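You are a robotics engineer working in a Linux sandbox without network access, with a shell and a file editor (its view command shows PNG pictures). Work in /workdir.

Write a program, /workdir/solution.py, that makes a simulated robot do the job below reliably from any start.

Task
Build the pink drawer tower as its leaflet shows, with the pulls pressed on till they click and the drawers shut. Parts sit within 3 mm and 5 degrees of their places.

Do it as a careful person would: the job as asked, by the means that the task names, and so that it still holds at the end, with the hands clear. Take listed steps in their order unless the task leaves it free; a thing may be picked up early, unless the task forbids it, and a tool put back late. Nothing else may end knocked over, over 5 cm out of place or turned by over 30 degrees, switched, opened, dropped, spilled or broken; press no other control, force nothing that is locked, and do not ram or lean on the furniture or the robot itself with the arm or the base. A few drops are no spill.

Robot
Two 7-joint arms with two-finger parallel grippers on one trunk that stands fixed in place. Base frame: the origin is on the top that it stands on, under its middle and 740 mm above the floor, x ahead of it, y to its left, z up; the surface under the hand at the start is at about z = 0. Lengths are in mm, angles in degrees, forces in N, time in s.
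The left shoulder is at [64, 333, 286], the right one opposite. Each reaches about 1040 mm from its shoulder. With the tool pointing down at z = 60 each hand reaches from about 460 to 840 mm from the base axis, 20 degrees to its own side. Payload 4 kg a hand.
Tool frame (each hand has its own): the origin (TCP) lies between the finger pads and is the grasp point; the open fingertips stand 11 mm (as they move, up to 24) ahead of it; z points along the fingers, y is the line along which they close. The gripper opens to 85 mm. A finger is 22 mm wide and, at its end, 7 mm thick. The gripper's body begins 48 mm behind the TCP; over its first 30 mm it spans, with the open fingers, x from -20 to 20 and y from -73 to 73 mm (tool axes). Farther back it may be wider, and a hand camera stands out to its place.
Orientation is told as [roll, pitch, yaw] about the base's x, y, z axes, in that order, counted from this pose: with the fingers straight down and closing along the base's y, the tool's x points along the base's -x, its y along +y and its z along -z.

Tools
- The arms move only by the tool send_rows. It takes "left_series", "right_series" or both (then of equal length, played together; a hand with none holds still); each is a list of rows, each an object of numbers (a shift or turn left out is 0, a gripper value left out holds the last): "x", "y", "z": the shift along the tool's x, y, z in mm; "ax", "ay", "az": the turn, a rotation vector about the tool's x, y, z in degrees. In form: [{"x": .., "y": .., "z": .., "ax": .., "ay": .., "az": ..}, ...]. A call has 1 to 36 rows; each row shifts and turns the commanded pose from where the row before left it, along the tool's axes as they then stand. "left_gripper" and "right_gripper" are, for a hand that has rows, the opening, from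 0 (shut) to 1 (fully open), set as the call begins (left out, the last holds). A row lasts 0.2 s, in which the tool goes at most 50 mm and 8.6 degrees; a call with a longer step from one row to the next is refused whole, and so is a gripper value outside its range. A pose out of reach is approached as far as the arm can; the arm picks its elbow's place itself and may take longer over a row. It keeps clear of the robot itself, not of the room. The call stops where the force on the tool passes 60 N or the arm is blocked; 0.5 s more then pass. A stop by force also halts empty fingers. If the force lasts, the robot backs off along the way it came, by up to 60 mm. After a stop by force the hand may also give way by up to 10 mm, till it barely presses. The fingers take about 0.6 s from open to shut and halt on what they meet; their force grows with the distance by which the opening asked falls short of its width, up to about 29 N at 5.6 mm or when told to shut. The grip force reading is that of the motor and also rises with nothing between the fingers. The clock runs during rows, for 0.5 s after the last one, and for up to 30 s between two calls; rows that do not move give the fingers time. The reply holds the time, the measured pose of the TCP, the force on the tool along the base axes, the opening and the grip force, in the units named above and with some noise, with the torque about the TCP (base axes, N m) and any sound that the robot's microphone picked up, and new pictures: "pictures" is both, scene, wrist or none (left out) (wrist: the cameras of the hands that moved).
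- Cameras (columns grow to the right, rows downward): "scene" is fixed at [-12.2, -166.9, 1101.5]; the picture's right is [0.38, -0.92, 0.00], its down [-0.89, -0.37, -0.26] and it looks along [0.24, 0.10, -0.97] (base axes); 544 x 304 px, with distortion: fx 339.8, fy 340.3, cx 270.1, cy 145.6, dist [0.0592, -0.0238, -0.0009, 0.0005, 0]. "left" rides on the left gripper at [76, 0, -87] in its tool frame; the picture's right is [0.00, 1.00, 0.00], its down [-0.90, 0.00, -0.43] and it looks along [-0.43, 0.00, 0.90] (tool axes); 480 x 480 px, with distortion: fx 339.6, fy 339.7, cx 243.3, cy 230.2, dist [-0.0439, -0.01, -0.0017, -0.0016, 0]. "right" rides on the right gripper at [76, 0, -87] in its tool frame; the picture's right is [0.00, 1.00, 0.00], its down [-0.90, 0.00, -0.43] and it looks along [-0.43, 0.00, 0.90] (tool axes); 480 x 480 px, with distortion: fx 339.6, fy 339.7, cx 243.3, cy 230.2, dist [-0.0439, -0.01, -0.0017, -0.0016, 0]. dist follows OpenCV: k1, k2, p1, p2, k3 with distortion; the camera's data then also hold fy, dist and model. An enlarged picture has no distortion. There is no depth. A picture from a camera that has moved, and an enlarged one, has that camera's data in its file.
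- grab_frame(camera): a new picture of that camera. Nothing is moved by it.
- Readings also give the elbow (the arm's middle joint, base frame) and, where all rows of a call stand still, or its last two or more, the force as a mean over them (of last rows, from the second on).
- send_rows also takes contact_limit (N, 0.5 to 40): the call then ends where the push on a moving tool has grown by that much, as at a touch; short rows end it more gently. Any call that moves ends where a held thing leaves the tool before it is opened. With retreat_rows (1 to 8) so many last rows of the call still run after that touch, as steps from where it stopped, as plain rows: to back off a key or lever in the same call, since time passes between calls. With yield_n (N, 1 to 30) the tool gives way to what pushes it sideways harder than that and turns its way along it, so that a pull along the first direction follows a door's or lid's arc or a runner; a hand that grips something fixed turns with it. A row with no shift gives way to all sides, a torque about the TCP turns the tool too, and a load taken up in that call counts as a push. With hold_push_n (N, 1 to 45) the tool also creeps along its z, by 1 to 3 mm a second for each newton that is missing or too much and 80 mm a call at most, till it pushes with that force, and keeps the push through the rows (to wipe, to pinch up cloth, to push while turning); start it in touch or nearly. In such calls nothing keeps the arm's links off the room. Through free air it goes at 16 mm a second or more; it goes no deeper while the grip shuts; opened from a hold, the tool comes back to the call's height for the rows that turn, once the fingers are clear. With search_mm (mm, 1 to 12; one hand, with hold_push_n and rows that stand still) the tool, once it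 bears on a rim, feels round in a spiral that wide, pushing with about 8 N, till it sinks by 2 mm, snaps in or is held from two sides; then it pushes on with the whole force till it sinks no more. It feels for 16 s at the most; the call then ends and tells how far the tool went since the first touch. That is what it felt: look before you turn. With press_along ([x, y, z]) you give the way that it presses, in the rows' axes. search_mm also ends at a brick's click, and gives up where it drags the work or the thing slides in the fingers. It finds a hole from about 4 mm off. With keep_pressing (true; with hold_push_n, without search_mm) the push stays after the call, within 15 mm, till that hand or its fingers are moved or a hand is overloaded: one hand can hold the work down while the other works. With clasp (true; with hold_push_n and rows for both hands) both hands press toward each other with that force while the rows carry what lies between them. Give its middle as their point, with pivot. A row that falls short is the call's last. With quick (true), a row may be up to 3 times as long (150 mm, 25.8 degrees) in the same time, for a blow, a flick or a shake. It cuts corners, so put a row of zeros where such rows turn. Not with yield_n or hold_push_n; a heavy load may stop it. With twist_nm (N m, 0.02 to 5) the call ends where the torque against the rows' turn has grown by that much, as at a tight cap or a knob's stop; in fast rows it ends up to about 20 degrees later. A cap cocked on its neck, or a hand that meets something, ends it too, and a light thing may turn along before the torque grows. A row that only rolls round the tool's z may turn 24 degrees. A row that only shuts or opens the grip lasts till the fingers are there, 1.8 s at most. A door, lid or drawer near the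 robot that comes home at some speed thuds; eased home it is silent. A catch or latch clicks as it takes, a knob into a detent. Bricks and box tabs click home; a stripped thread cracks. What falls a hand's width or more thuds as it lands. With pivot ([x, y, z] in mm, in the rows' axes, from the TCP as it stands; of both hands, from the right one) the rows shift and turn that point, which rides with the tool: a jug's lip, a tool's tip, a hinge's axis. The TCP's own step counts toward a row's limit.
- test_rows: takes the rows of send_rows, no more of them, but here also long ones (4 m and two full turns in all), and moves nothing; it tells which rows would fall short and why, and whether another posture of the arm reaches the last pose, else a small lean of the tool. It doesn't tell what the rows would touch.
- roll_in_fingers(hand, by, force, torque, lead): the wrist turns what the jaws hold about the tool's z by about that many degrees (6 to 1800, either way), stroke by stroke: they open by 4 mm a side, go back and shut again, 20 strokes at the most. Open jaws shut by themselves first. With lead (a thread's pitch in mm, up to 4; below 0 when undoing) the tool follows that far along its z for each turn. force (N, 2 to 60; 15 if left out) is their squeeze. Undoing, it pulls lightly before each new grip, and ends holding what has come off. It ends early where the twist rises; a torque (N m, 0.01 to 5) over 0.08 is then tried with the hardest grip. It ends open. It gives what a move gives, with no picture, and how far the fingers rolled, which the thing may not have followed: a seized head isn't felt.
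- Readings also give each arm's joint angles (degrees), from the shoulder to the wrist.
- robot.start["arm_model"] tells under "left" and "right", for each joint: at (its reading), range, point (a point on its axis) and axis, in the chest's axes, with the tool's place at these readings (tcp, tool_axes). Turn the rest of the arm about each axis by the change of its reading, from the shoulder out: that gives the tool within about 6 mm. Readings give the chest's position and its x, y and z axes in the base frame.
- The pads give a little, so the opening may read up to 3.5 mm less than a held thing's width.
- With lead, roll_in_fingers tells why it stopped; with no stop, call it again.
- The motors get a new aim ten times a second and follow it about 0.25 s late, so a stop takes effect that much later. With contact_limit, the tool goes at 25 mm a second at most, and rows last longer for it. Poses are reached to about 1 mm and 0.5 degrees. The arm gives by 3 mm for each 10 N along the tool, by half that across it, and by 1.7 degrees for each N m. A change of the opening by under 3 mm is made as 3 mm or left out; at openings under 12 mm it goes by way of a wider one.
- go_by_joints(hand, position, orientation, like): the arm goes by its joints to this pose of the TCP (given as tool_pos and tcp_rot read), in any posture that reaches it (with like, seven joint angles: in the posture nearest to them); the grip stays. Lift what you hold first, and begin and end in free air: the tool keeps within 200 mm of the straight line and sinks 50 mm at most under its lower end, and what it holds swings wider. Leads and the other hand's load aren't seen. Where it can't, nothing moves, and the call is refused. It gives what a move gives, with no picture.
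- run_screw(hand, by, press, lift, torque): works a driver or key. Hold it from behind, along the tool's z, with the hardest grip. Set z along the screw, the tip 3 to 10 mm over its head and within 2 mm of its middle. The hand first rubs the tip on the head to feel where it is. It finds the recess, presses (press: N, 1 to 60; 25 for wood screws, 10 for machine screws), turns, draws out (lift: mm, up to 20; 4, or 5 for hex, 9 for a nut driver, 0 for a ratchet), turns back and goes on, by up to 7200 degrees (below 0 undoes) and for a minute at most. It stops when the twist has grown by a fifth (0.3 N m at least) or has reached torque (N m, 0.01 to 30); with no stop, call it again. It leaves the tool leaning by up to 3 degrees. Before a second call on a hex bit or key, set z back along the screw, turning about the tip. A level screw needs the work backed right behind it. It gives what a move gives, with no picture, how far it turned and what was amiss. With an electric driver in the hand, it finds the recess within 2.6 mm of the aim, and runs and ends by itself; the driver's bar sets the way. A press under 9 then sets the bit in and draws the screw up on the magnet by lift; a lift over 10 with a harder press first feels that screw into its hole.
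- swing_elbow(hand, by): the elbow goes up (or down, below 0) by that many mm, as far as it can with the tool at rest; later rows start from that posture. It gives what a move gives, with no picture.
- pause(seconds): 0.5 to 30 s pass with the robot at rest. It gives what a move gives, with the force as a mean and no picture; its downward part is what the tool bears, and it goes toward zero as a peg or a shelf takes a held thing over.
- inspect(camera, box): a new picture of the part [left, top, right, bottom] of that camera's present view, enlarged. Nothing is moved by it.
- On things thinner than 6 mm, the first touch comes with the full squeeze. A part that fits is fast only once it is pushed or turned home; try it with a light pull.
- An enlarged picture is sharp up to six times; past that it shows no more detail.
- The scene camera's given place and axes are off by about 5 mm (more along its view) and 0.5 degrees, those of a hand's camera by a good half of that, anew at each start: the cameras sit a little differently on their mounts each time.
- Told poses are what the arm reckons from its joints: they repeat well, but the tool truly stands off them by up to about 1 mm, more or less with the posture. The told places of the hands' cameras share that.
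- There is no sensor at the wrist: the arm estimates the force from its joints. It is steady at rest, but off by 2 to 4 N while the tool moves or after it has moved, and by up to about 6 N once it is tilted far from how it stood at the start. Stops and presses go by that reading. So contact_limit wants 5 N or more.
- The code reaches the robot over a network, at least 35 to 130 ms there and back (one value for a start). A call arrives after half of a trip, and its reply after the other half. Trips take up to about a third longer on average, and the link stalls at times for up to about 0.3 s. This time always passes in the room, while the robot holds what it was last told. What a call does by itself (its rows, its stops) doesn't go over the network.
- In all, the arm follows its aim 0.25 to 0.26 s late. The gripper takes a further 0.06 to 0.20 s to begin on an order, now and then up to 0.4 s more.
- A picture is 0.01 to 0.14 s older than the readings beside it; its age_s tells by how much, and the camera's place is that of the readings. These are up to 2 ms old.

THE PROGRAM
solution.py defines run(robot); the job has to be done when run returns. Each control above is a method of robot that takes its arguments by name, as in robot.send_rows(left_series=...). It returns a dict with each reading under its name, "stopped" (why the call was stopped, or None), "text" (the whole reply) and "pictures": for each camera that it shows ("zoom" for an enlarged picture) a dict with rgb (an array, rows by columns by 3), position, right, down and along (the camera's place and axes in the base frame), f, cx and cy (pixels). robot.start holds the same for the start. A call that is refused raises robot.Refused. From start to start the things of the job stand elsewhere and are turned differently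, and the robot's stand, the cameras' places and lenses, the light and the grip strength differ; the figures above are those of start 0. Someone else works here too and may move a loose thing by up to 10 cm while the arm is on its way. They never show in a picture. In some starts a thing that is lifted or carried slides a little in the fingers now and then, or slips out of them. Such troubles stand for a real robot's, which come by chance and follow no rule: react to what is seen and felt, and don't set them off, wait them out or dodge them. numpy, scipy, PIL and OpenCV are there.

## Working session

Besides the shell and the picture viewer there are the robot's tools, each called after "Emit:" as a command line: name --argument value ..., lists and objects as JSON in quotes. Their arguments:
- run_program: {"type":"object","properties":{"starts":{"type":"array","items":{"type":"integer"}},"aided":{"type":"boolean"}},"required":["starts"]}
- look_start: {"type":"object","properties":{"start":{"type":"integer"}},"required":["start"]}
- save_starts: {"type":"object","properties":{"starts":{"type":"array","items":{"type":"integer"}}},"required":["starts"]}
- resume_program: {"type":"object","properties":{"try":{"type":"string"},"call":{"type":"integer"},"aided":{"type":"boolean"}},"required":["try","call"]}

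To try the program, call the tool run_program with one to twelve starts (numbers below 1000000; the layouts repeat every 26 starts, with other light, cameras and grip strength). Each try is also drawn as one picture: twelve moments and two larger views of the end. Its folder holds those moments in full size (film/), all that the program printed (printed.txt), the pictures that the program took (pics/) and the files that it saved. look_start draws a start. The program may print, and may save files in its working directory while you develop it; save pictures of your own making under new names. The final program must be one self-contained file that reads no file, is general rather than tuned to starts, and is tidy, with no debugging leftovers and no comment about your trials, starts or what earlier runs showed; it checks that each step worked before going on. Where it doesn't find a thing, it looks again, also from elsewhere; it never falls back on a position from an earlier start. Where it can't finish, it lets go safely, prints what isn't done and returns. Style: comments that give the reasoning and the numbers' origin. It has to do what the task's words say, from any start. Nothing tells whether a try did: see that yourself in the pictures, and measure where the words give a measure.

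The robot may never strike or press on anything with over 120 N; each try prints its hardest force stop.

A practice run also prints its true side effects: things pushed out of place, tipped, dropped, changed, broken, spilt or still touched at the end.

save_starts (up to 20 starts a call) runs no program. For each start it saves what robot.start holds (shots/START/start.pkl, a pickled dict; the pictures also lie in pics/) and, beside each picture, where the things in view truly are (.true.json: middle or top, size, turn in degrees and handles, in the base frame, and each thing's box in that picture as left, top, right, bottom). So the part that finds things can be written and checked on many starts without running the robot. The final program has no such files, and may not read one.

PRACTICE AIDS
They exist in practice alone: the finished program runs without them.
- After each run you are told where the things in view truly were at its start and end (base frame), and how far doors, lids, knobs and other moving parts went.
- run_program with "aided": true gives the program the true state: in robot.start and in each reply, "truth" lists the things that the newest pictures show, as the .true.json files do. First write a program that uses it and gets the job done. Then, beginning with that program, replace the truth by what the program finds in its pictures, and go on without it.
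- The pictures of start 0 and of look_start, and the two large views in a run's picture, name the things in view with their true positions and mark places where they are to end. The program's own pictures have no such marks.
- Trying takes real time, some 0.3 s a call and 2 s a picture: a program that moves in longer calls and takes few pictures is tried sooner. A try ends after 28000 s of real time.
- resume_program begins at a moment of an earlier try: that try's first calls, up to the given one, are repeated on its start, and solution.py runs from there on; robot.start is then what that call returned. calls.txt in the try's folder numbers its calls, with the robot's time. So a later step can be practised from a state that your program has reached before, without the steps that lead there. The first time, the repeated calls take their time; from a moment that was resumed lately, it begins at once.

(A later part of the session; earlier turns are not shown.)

Emit:
look_start --start 21

```text
t: 0.0
left_tool_pos: [374.7, -34.0, 346.2]
left_tcp_rot: [0.0, 0.0, 0.0]
left_force: [0.0, 0.0, 0.0]
left_wrist_torque: [0.0, 0.0, 0.0]
left_gripper_width: 85.3
left_gripper_force: 0.1
left_joint angles: [52.6, 23.3, 5.9, 69.8, -2.4, 87.0, 132.9]
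left_elbow: [166.1, 200.9, 672.0]
right_tool_pos: [484.2, -523.4, 273.8]
right_tcp_rot: [-0.1, -0.1, 0.0]
right_force: [0.0, 0.0, 0.0]
right_wrist_torque: [0.0, 0.0, 0.0]
right_gripper_width: 85.3
right_gripper_force: 0.0
right_joint angles: [1.1, 25.7, 39.7, 84.7, -16.7, 75.5, -140.1]
right_elbow: [246.1, -333.0, 663.0]
chest position: [0.0, 0.1, 285.6]
chest axes: [[1.0, 0.0, 0.0], [0.0, 1.0, 0.0], [0.0, 0.0, 1.0]]
pictures: runs/003_start21/pics/000_scene.png, runs/003_start21/pics/000_right.png, runs/003_start21/pics/000_left.png
```

```bash
cd /workdir; cat > solution.py << 'EOF'
import numpy as np, cv2, pickle
from scipy.spatial.transform import Rotation as Rot
R0 = np.diag([-1.0, 1.0, -1.0])
def pose(r, h):
    return np.array(r[h+'_tool_pos'], float), Rot.from_euler('xyz', r[h+'_tcp_rot'], degrees=True).as_matrix() @ R0
def run(robot):
    r = robot.start
    print(dir(robot))
    # look at the leaflet with the left hand: the camera looks back toward the robot at yaw 0, so turn to yaw 180
    for name, pos, rot in [('a', [400, -30, 230], [0, -30, 180]), ('b', [400, -30, 230], [0, 30, 180])]:
        try:
            r = robot.go_by_joints(hand='left', position=pos, orientation=rot)
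        except robot.Refused as e:
            print('refused', e); continue
        print(r['text'])
        p = robot.grab_frame(camera='left')
        print(p['text'])
        p = robot.grab_frame(camera='scene')
        for box in [[0,0,240,240],[240,0,480,240],[0,200,240,440],[240,200,480,440]]:
            p = robot.inspect(camera='left', box=box)
            z = p['pictures']['zoom']
            print({k:(v if k!='rgb' else v.shape) for k,v in z.items()})
        break
EOF
python3 -c "
import cv2
a=cv2.imread('shots/21/pics/000_scene.png'); cv2.imwrite('tmp/a.png', cv2.resize(a,None,fx=3,fy=3,interpolation=cv2.INTER_CUBIC))
ims=[cv2.imread(f'shots/{s}/pics/000_{c}.png') for s in (21,3,9) for c in ('left','right')]
import numpy as np
cv2.imwrite('tmp/b.png', np.vstack([np.hstack(ims[0::2]),np.hstack(ims[1::2])]))
"
```

```text
(no output)
```

View /workdir/tmp/a.png

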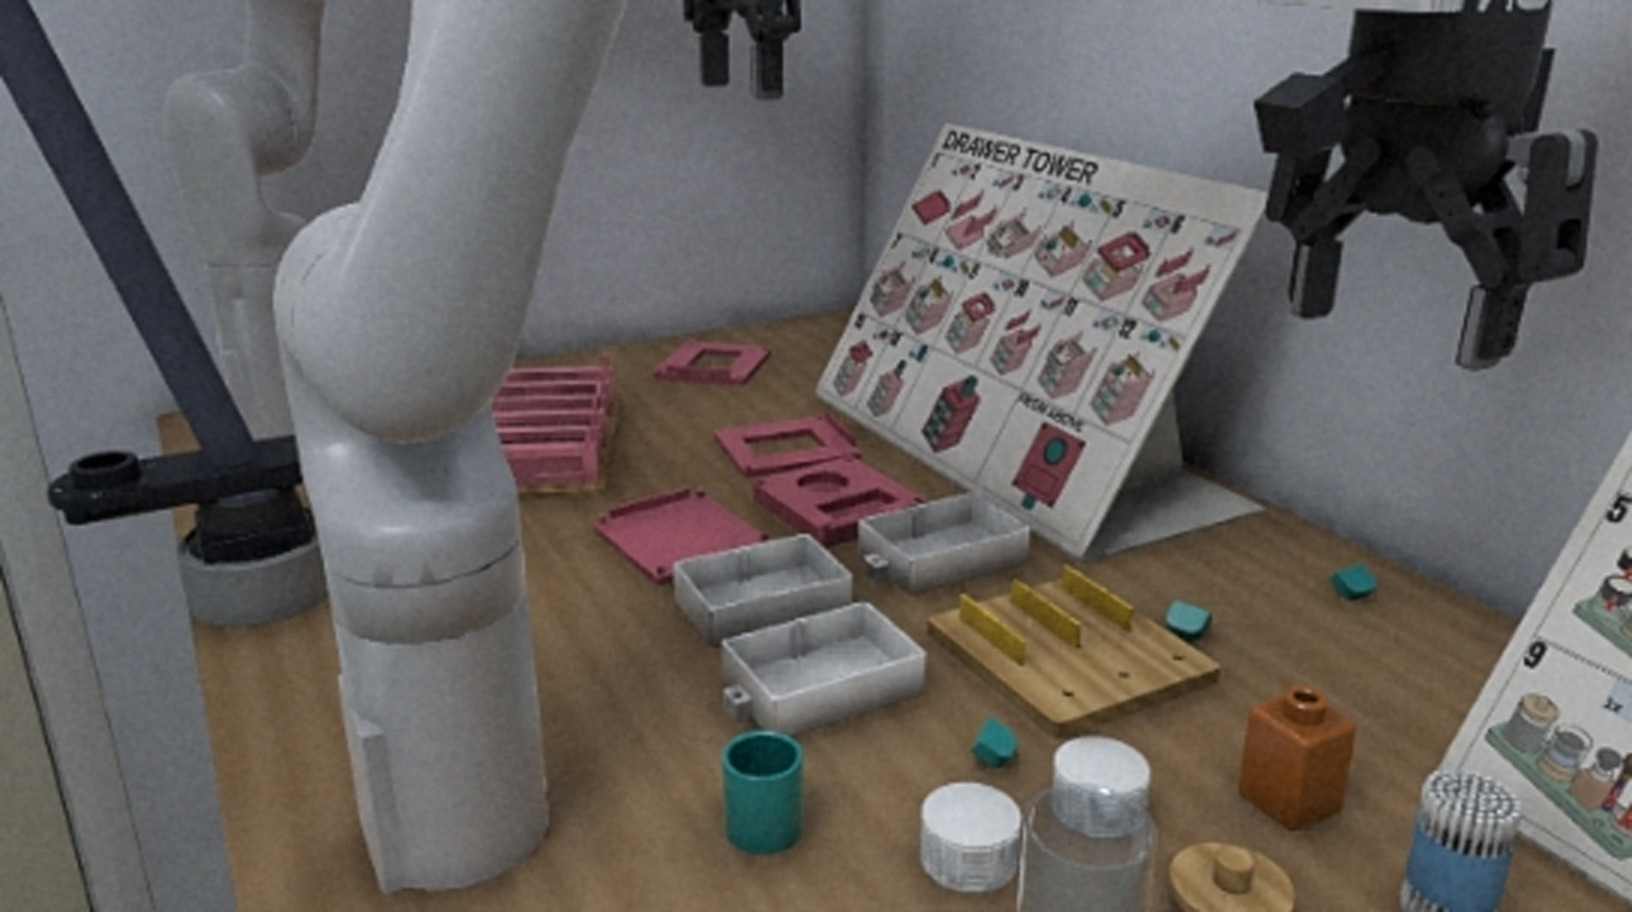

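View /workdir/tmp/b.png

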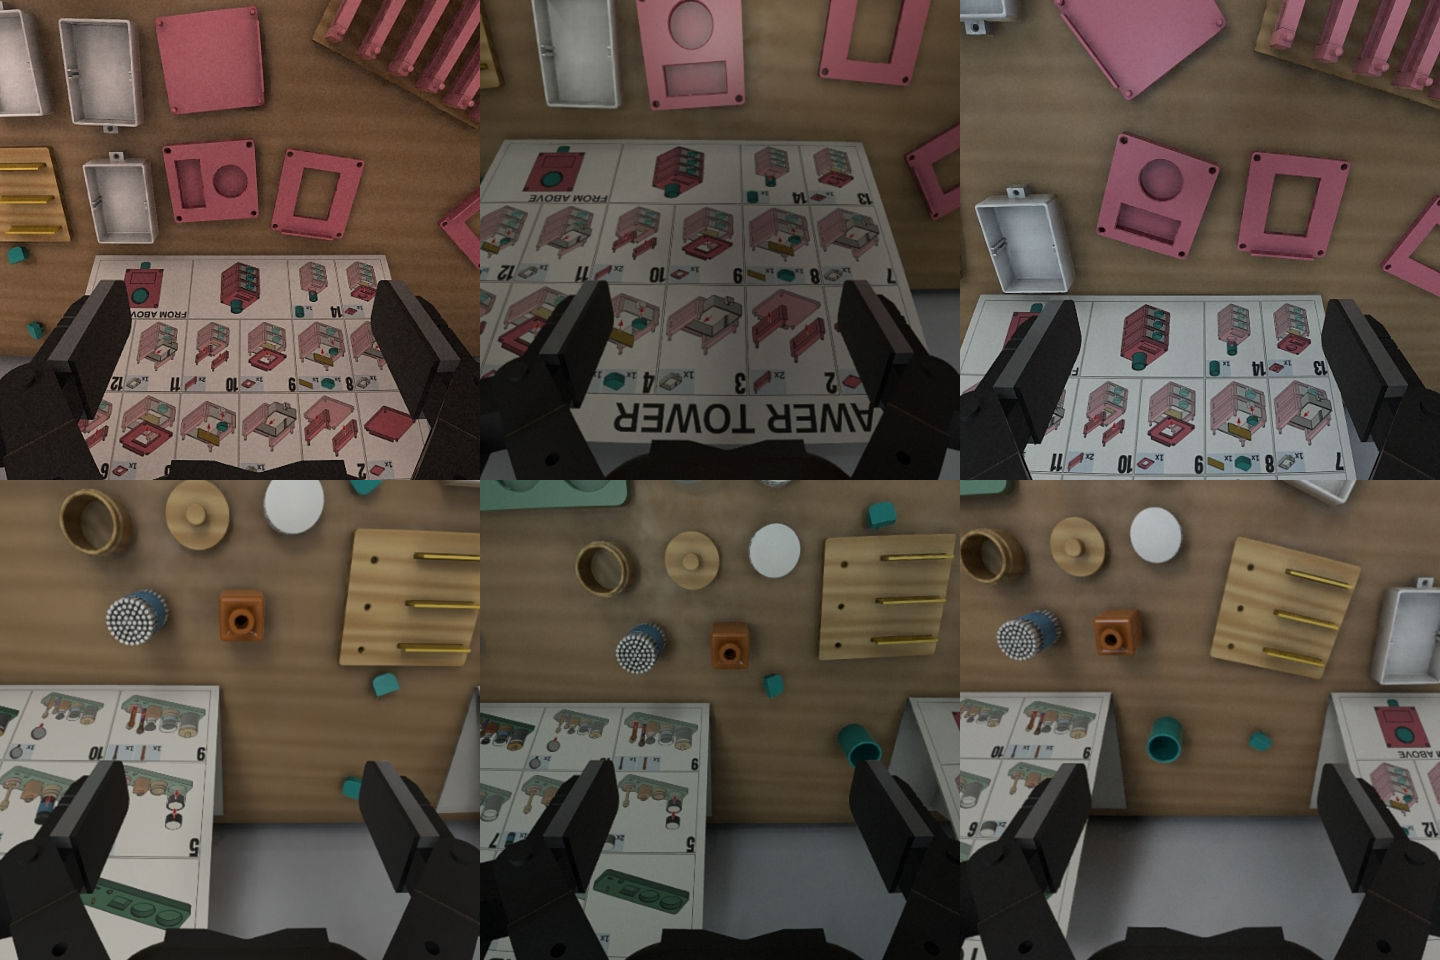

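```bash
cd /workdir; cat > solution.py << 'EOF'
import numpy as np, cv2, pickle, time
from scipy.spatial.transform import Rotation as Rot
R0 = np.diag([-1.0, 1.0, -1.0])
def run(robot):
    r = robot.start
    print([a for a in dir(robot) if not a.startswith('_')])
    r = robot.go_by_joints(hand='left', position=[450, 0, 380], orientation=[0, -10, 0])
    print(r['text'])
    p = robot.grab_frame(camera='left')
    print(p['text'], p.keys())
    r = robot.go_by_joints(hand='left', position=[480, 0, 340], orientation=[0, -40, 0])
    print(r['text'])
    p = robot.grab_frame(camera='left')
    for y in (20, 140):
      for x in (60,180,300):
        p = robot.inspect(camera='left', box=[x,y,x+130,y+130])
        z = p['pictures']['zoom']
        print({k:(v if k!='rgb' else v.shape) for k,v in z.items()})
    print(p['text'])
EOF
```

```text
(no output)
```

Emit:
run_program --starts '[21]'

```text
start 21: the program ran to its end; ended at 5 s after 10 calls; force stops 0; side effects: none; picture: runs/004_start21/film.png
truly, at the start (base frame, mm): tower base middle [296.0, -73.0, 9.0], turned 6.0 degrees; side wall middle [222.0, 79.0, 33.0], turned -114.0 degrees; side wall middle [238.0, 116.0, 33.0], turned -114.0 degrees; tower drawer middle [313.0, -194.0, 15.0], turned 87.0 degrees; drawer divider middle [411.0, -324.0, 17.0], turned -90.0 degrees; tower shelf middle [455.0, 58.0, 9.0], turned -98.0 degrees; side wall middle [254.0, 153.0, 33.0], turned -114.0 degrees; side wall middle [270.0, 189.0, 33.0], turned -114.0 degrees; tower drawer middle [289.0, -305.0, 15.0], turned -90.0 degrees; drawer divider middle [455.0, -324.0, 17.0], turned -90.0 degrees; tower shelf middle [496.0, 310.0, 9.0], turned 138.0 degrees; side wall middle [287.0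, 226.0, 33.0], turned -114.0 degrees; side wall middle [303.0, 262.0, 33.0], turned -114.0 degrees; tower drawer middle [454.0, -195.0, 15.0], turned -90.0 degrees; drawer divider middle [499.0, -324.0, 17.0], turned -90.0 degrees; tower top middle [435.0, -77.0, 8.0], turned 4.0 degrees
truly, at the end (base frame, mm): tower base middle [296.0, -73.0, 9.0], turned 6.0 degrees; side wall middle [222.0, 79.0, 33.0], turned -114.0 degrees; side wall middle [238.0, 116.0, 33.0], turned -114.0 degrees; tower drawer middle [313.0, -194.0, 15.0], turned 87.0 degrees; drawer divider middle [411.0, -324.0, 17.0], turned -90.0 degrees; tower shelf middle [455.0, 58.0, 9.0], turned -98.0 degrees; side wall middle [254.0, 153.0, 33.0], turned -114.0 degrees; side wall middle [270.0, 189.0, 33.0], turned -114.0 degrees; tower drawer middle [289.0, -305.0, 15.0], turned -90.0 degrees; drawer divider middle [455.0, -324.0, 17.0], turned -90.0 degrees; tower shelf middle [496.0, 310.0, 9.0], turned 138.0 degrees; side wall middle [287.0, 226.0, 33.0], turned -114.0 degrees; side wall middle [303.0, 262.0, 33.0], turned -114.0 degrees; tower drawer middle [454.0, -195.0, 15.0], turned -90.0 degrees; drawer divider middle [499.0, -324.0, 17.0], turned -90.0 degrees; tower top middle [435.0, -77.0, 8.0], turned 4.0 degrees
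 [246.1, -333.0, 663.0]
chest position: [0.0, 0.1, 285.6]
chest axes: [[1.0, 0.0, 0.0], [0.0, 1.0, 0.0], [0.0, 0.0, 1.0]]
taken dict_keys(['stopped', 'text', 'taken', 'pictures'])
t: 3.9
left_tool_pos: [480.2, 0.3, 340.4]
left_tcp_rot: [-0.2, -40.0, 0.1]
left_force: [-0.7, 1.1, -1.7]
left_wrist_torque: [-0.03, -0.22, -0.17]
left_gripper_width: 85.3
left_gripper_force: 0.1
left_joint angles: [63.7, 14.2, 9.9, 97.6, 39.4, 50.0, 104.4]
left_elbow: [111.0, 238.9, 692.8]
right_tool_pos: [484.2, -523.4, 273.7]
right_tcp_rot: [-0.1, -0.1, 0.0]
right_force: [0.1, 0.0, 0.1]
right_wrist_torque: [0.0, 0.02, 0.0]
right_gripper_width: 85.3
right_gripper_force: 0.1
right_joint angles: [1.1, 25.7, 39.7, 84.7, -16.7, 75.5, -140.1]
right_elbow: [246.1, -333.0, 663.0]
chest position: [0.0, 0.1, 285.6]
chest axes: [[1.0, 0.0, 0.0], [0.0, 1.0, 0.0], [0.0, 0.0, 1.0]]
{'position': array([ 3.67e+02, -2.00e-01,  3.57e+02]), 'right': array([ 0.0019,  1.    , -0.0031]), 'down': array([0.4145, 0.002 , 0.9101]), 'along': array([ 0.9101, -0.003 , -0.4145]), 'f': 1193.9, 'cx': 666.1, 'cy': 762.1, 'age_s': 0.038, 'rgb': (480, 480, 3)}
{'position': array([ 3.671e+02, -2.000e-01,  3.570e+02]), 'right': array([ 0.0019,  1.    , -0.0031]), 'down': array([0.4146, 0.002 , 0.91  ]), 'along': array([ 0.91  , -0.0029, -0.4146]), 'f': 1218.1, 'cx': 232.6, 'cy': 767.8, 'age_s': 0.051, 'rgb': (480, 480, 3)}
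{'position': array([ 3.671e+02, -2.000e-01,  3.570e+02]), 'right': array([ 0.0018,  1.    , -0.003 ]), 'down': array([0.4146, 0.002 , 0.91  ]), 'along': array([ 0.91  , -0.0029, -0.4146]), 'f': 1186.1, 'cx': -199.1, 'cy': 760.9, 'age_s': 0.041, 'rgb': (480, 480, 3)}
{'position': array([ 3.671e+02, -2.000e-01,  3.570e+02]), 'right': array([ 0.0017,  1.    , -0.0029]), 'down': array([0.4147, 0.0019, 0.91  ]), 'along': array([ 0.91  , -0.0027, -0.4147]), 'f': 1228.9, 'cx': 672.7, 'cy': 331.7, 'age_s': 0.051, 'rgb': (480, 480, 3)}
{'position': array([ 3.671e+02, -2.000e-01,  3.569e+02]), 'right': array([ 0.0017,  1.    , -0.0028]), 'down': array([0.4148, 0.0018, 0.9099]), 'along': array([ 0.9099, -0.0026, -0.4148]), 'f': 1248.4, 'cx': 233.3, 'cy': 333.0, 'age_s': 0.027, 'rgb': (480, 480, 3)}
{'position': array([ 3.671e+02, -2.000e-01,  3.569e+02]), 'right': array([ 0.0016,  1.    , -0.0027]), 'down': array([0.4148, 0.0018, 0.9099]), 'along': array([ 0.9099, -0.0026, -0.4148]), 'f': 1218.1, 'cx': -203.9, 'cy': 331.4, 'age_s': 0.037, 'rgb': (480, 480, 3)}
3.59 times; it has an f, cx and cy of its own
```

```bash
cd /workdir; ls runs/004_start21 runs/004_start21/pics; head -3 runs/004_start21/printed.txt; cat runs/004_start21/calls.txt; python3 -c "
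import cv2,glob, numpy as np
fs=sorted(glob.glob('runs/004_start21/pics/*.png')); print(fs)
z=[cv2.imread(f)[::-1,::-1] for f in fs if 'zoom' in f]
l=[cv2.imread(f)[::-1,::-1] for f in fs if 'left' in f and 'zoom' not in f]
cv2.imwrite('tmp/a.png', np.vstack([np.hstack(z[5:2:-1]),np.hstack(z[2::-1])]))
cv2.imwrite('tmp/b.png', np.hstack(l))
"
```

```text
runs/004_start21:
calls.txt
film
film.png
pics
printed.txt
solution.py

runs/004_start21/pics:
000_left.json
000_left.png
000_right.json
000_right.png
000_scene.json
000_scene.png
002_left.json
002_left.png
004_left.json
004_left.png
005_zoom.json
005_zoom.png
006_zoom.json
006_zoom.png
007_zoom.json
007_zoom.png
008_zoom.json
008_zoom.png
009_zoom.json
009_zoom.png
010_zoom.json
010_zoom.png
['Refused', 'start']
t: 1.3
left_tool_pos: [450.0, -0.2, 379.7]
1 1.3 s go_by_joints
2 1.4 s grab_frame
3 3.9 s go_by_joints
4 4.0 s grab_frame
5 4.0 s inspect
6 4.1 s inspect
7 4.2 s inspect
8 4.3 s inspect
9 4.4 s inspect
10 4.5 s inspect
['runs/004_start21/pics/000_left.png', 'runs/004_start21/pics/000_right.png', 'runs/004_start21/pics/000_scene.png', 'runs/004_start21/pics/002_left.png', 'runs/004_start21/pics/004_left.png', 'runs/004_start21/pics/005_zoom.png', 'runs/004_start21/pics/006_zoom.png', 'runs/004_start21/pics/007_zoom.png', 'runs/004_start21/pics/008_zoom.png', 'runs/004_start21/pics/009_zoom.png', 'runs/004_start21/pics/010_zoom.png']
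```

View /workdir/tmp/a.png

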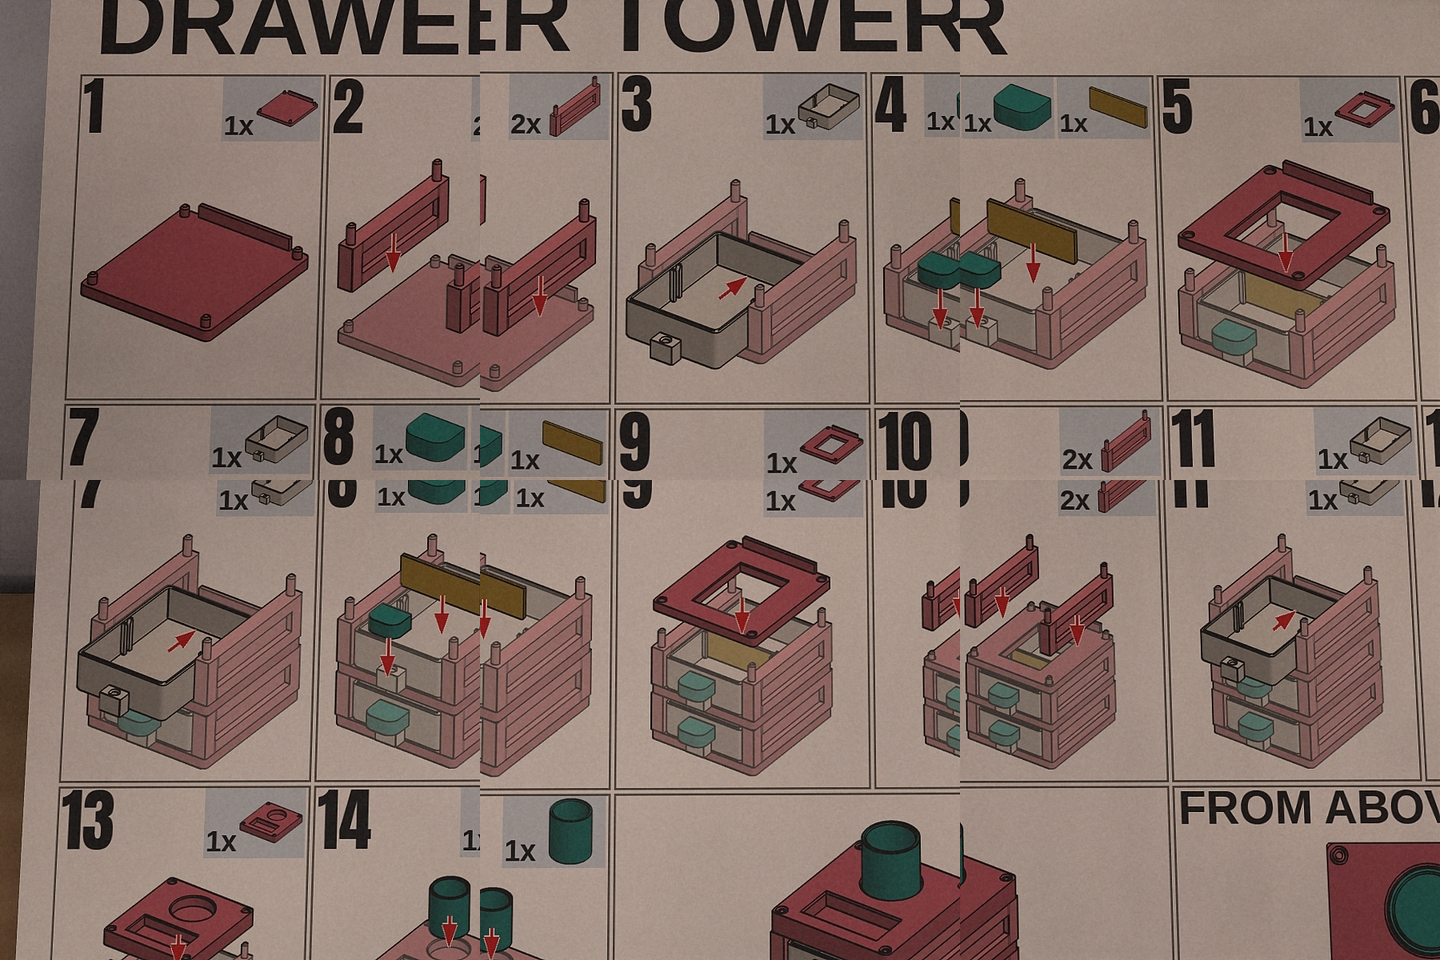

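View /workdir/tmp/b.png

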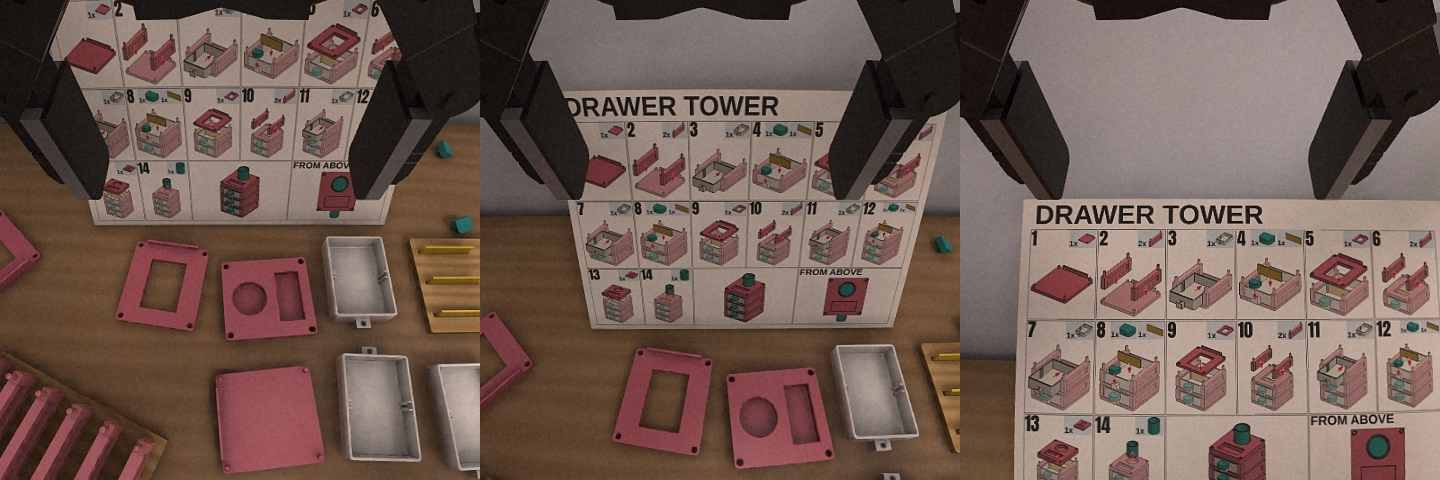

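```bash
cd /workdir; cat > explib.py << 'EOF'
import numpy as np, cv2, pickle, time
from scipy.spatial.transform import Rotation as Rot
R0 = np.diag([-1.0, 1.0, -1.0])
CAM_P = np.array([76., 0, -87]); CAM_A = np.array([-0.43, 0, 0.903])
def Rrpy(r): return Rot.from_euler('xyz', r, degrees=True).as_matrix() @ R0
def rpy(R): return Rot.from_matrix(R @ R0).as_euler('xyz', degrees=True)
def proj(p, X):
    d = np.asarray(X, float) - p['position']
    x, y = d @ p['right'] / (d @ p['along']), d @ p['down'] / (d @ p['along'])
    k1, k2, p1, p2, k3 = p.get('dist', np.zeros(5)); r2 = x*x+y*y
    s = 1 + k1*r2 + k2*r2*r2
    return np.array([p['cx'] + p['f']*(x*s+2*p1*x*y+p2*(r2+2*x*x)), p['cy'] + p.get('fy', p['f'])*(y*s+p1*(r2+2*y*y)+2*p2*x*y)])
def view(robot, hand, target, dist, yaw, pitch, half=None, off=10):
    """camera looks at target; pitch: tool pitch (25.5 = camera straight down)"""
    R = Rrpy([0, pitch, yaw])
    a = Rot.from_euler('y', -off, degrees=True).as_matrix() @ CAM_A
    a = Rot.from_euler('y', off, degrees=True).as_matrix() @ CAM_A
    cam = np.array(target, float) - dist * (R @ a)
    tcp = cam - R @ CAM_P
    try:
        r = robot.go_by_joints(hand=hand, position=list(map(float, tcp)), orientation=[0, pitch, yaw])
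    except robot.Refused as e:
        print('refused', target, tcp, e); return None
    robot.pause(seconds=0.5)
    p = robot.grab_frame(camera=hand)['pictures'][hand]
    if half:
        u = proj(p, target); h = half * p['f'] / dist
        robot.inspect(camera=hand, box=[max(0,int(u[0]-h)), max(0,int(u[1]-h)), min(480,int(u[0]+h)), min(480,int(u[1]+h))])
    print(target, yaw, pitch, tcp.round(), r['stopped'])
    return p
EOF
python3 - << 'EOF'
import pickle, numpy as np
d=pickle.load(open('/workdir/shots/21/start.pkl','rb'))
def ground(p,u,v,z):
    x=(u-p['cx'])/p['f']; y=(v-p['cy'])/p['f']
    r=p['right']*x+p['down']*y+p['along']
    return p['position']+r*(z-p['position'][2])/r[2]
p=d['pictures']['right']
print(ground(p,386,205,8), ground(p,352,308,8), ground(p,366,5,8))
p=d['pictures']['scene']
for u,v,z in [(1188,618,8),(1353,582,8),(995,742,8),(763,790,22)]: print(ground(p,u/3,v/3,z))
EOF
cat explib.py > solution.py; cat >> solution.py << 'EOF'
def run(robot):
    robot.go_by_joints(hand='left', position=[400, 250, 300], orientation=[0, 0, 0])
    for t in ([528,-352,6], [345,-402,6]):
        view(robot, 'right', t, 230, 0, 15, 28)
        view(robot, 'right', t, 230, 0, -15, 28)
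        view(robot, 'right', t, 230, 90, -15, 28)
        view(robot, 'right', t, 230, -90, -15, 28)
    view(robot, 'right', [455,-340,10], 260, 0, 15, 90)
    view(robot, 'right', [455,-340,10], 260, 90, -15, 90)
    view(robot, 'right', [454,-195,15], 230, 0, 15, 70)
    view(robot, 'right', [454,-195,15], 230, 90, -10, 70)
    view(robot, 'right', [404,-195,15], 230, 0, -15, 35)
    view(robot, 'right', [454,-175,15], 230, 90, -10, 35)
    robot.go_by_joints(hand='right', position=[400, -450, 300], orientation=[0, 0, 0])
    view(robot, 'left', [296,-73,9], 230, 0, 15, 75)
    view(robot, 'left', [296,-73,9], 230, -90, -15, 75)
    view(robot, 'left', [435,-77,9], 230, 0, 15, 75)
    view(robot, 'left', [435,-77,9], 230, 0, -15, 75)
    view(robot, 'left', [455,58,9], 230, 0, 15, 75)
    view(robot, 'left', [455,58,9], 230, -90, -15, 75)
    view(robot, 'left', [262,170,30], 300, -24, 15, 140)
    view(robot, 'left', [303,262,30], 240, -114, -15, 70)
    view(robot, 'left', [222,79,30], 240, -24, -5, 70)
EOF
```

```text
[ 545.41396385 -365.85650414    8.        ] [ 687.6185379  -384.05378969    8.        ] [ 358.79628133 -416.87833254    8.        ]
[ 550.79555837 -369.64616203    8.        ]
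[ 692.81479091 -388.87535717    8.        ]
[ 349.57863045 -421.19493253    8.        ]
[ 203.27628574 -411.92114291   22.        ]
```

Emit:
run_program --starts '[21]'

```text
start 21: the program ran to its end; ended at 185 s after 94 calls; force stops 0; side effects: none; picture: runs/005_start21/film.png
truly, at the start (base frame, mm): tower base middle [296.0, -73.0, 9.0], turned 6.0 degrees; side wall middle [222.0, 79.0, 33.0], turned -114.0 degrees; side wall middle [238.0, 116.0, 33.0], turned -114.0 degrees; tower drawer middle [313.0, -194.0, 15.0], turned 87.0 degrees; drawer divider middle [411.0, -324.0, 17.0], turned -90.0 degrees; tower shelf middle [455.0, 58.0, 9.0], turned -98.0 degrees; side wall middle [254.0, 153.0, 33.0], turned -114.0 degrees; side wall middle [270.0, 189.0, 33.0], turned -114.0 degrees; tower drawer middle [289.0, -305.0, 15.0], turned -90.0 degrees; drawer divider middle [455.0, -324.0, 17.0], turned -90.0 degrees; tower shelf middle [496.0, 310.0, 9.0], turned 138.0 degrees; side wall middle [287.0, 226.0, 33.0], turned -114.0 degrees; side wall middle [303.0, 262.0, 33.0], turned -114.0 degrees; tower drawer middle [454.0, -195.0, 15.0], turned -90.0 degrees; drawer divider middle [499.0, -324.0, 17.0], turned -90.0 degrees; tower top middle [435.0, -77.0, 8.0], turned 4.0 degrees
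truly, at the end (base frame, mm): tower base middle [296.0, -73.0, 9.0], turned 6.0 degrees; side wall middle [222.0, 79.0, 33.0], turned -114.0 degrees; side wall middle [238.0, 116.0, 33.0], turned -114.0 degrees; tower drawer middle [313.0, -194.0, 15.0], turned 87.0 degrees; drawer divider middle [411.0, -324.0, 17.0], turned -90.0 degrees; tower shelf middle [455.0, 58.0, 9.0], turned -98.0 degrees; side wall middle [254.0, 153.0, 33.0], turned -114.0 degrees; side wall middle [270.0, 189.0, 33.0], turned -114.0 degrees; tower drawer middle [289.0, -305.0, 15.0], turned -90.0 degrees; drawer divider middle [455.0, -324.0, 17.0], turned -90.0 degrees; tower shelf middle [496.0, 310.0, 9.0], turned 138.0 degrees; side wall middle [287.0, 226.0, 33.0], turned -114.0 degrees; side wall middle [303.0, 262.0, 33.0], turned -114.0 degrees; tower drawer middle [454.0, -195.0, 15.0], turned -90.0 degrees; drawer divider middle [499.0, -324.0, 17.0], turned -90.0 degrees; tower top middle [435.0, -77.0, 8.0], turned 4.0 degrees
[528, -352, 6] 0 15 [ 577. -352.  132.] None
[528, -352, 6] 0 -15 [ 507. -352.  140.] None
[528, -352, 6] 90 -15 [ 528. -373.  140.] None
[528, -352, 6] -90 -15 [ 528. -331.  140.] None
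[345, -402, 6] 0 15 [ 394. -402.  132.] None
[345, -402, 6] 0 -15 [ 324. -402.  140.] None
[345, -402, 6] 90 -15 [ 345. -423.  140.] None
[345, -402, 6] -90 -15 [ 345. -381.  140.] None
[455, -340, 10] 0 15 [ 504. -340.  166.] None
[455, -340, 10] 90 -15 [ 455. -376.  170.] None
[454, -195, 15] 0 15 [ 503. -195.  141.] None
[454, -195, 15] 90 -10 [ 454. -204.  150.] None
[404, -195, 15] 0 -15 [ 383. -195.  149.] None
[454, -175, 15] 90 -10 [ 454. -184.  150.] None
[296, -73, 9] 0 15 [345. -73. 135.] None
[296, -73, 9] -90 -15 [296. -52. 143.] None
[435, -77, 9] 0 15 [484. -77. 135.] None
[435, -77, 9] 0 -15 [414. -77. 143.] None
[455, 58, 9] 0 15 [504.  58. 135.] None
[455, 58, 9] -90 -15 [455.  79. 143.] None
[262, 170, 30] -24 15 [306. 150. 226.] None
[303, 262, 30] -114 -15 [313. 286. 173.] None
[222, 79, 30] -24 -5 [221.  79. 175.] None
```

```bash
cd /workdir; cat > mont.py << 'EOF'
import cv2, sys, glob, numpy as np
def mont(fs, out, cols=4, size=480, rot=False):
    ims=[]
    for f in fs:
        im=cv2.imread(f) if isinstance(f,str) else f
        if rot: im=im[::-1,::-1].copy()
        s=size/max(im.shape[:2]); im=cv2.resize(im,None,fx=s,fy=s,interpolation=cv2.INTER_CUBIC if s>1 else cv2.INTER_AREA)
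        c=np.zeros((size,size,3),np.uint8); c[:im.shape[0],:im.shape[1]]=im[:size,:size]
        if isinstance(f,str): cv2.putText(c,f.split('/')[-1][:-4],(3,14),0,0.45,(0,255,255),1)
        ims.append(c)
    while len(ims)%cols: ims.append(np.zeros_like(ims[0]))
    cv2.imwrite(out,np.vstack([np.hstack(ims[i:i+cols]) for i in range(0,len(ims),cols)]))
if __name__=='__main__':
    mont(sys.argv[4:], sys.argv[1], int(sys.argv[2]), int(sys.argv[3]))
EOF
Z=(runs/005_start21/pics/*zoom.png); echo ${#Z[@]}; python3 mont.py tmp/a.png 4 400 ${Z[@]:0:8}; python3 mont.py tmp/b.png 3 480 ${Z[@]:8:6};  python3 mont.py tmp/c.png 3 480 ${Z[@]:14:9}; cat runs/005_start21/calls.txt | head -40
```

```text
23
1 3.1 s go_by_joints
2 5.5 s go_by_joints
3 6.6 s pause
4 6.7 s grab_frame
5 6.8 s inspect
6 10.1 s go_by_joints
7 11.2 s pause
8 11.3 s grab_frame
9 11.4 s inspect
10 15.2 s go_by_joints
11 16.2 s pause
12 16.3 s grab_frame
13 16.4 s inspect
14 23.3 s go_by_joints
15 24.4 s pause
16 24.5 s grab_frame
17 24.6 s inspect
18 29.2 s go_by_joints
19 30.3 s pause
20 30.4 s grab_frame
21 30.4 s inspect
22 32.9 s go_by_joints
23 34.0 s pause
24 34.1 s grab_frame
25 34.2 s inspect
26 42.9 s go_by_joints
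27 44.0 s pause
28 44.1 s grab_frame
29 44.1 s inspect
30 49.2 s go_by_joints
31 50.3 s pause
32 50.4 s grab_frame
33 50.5 s inspect
34 56.3 s go_by_joints
35 57.3 s pause
36 57.4 s grab_frame
37 57.5 s inspect
38 67.7 s go_by_joints
39 68.8 s pause
40 68.8 s grab_frame
```

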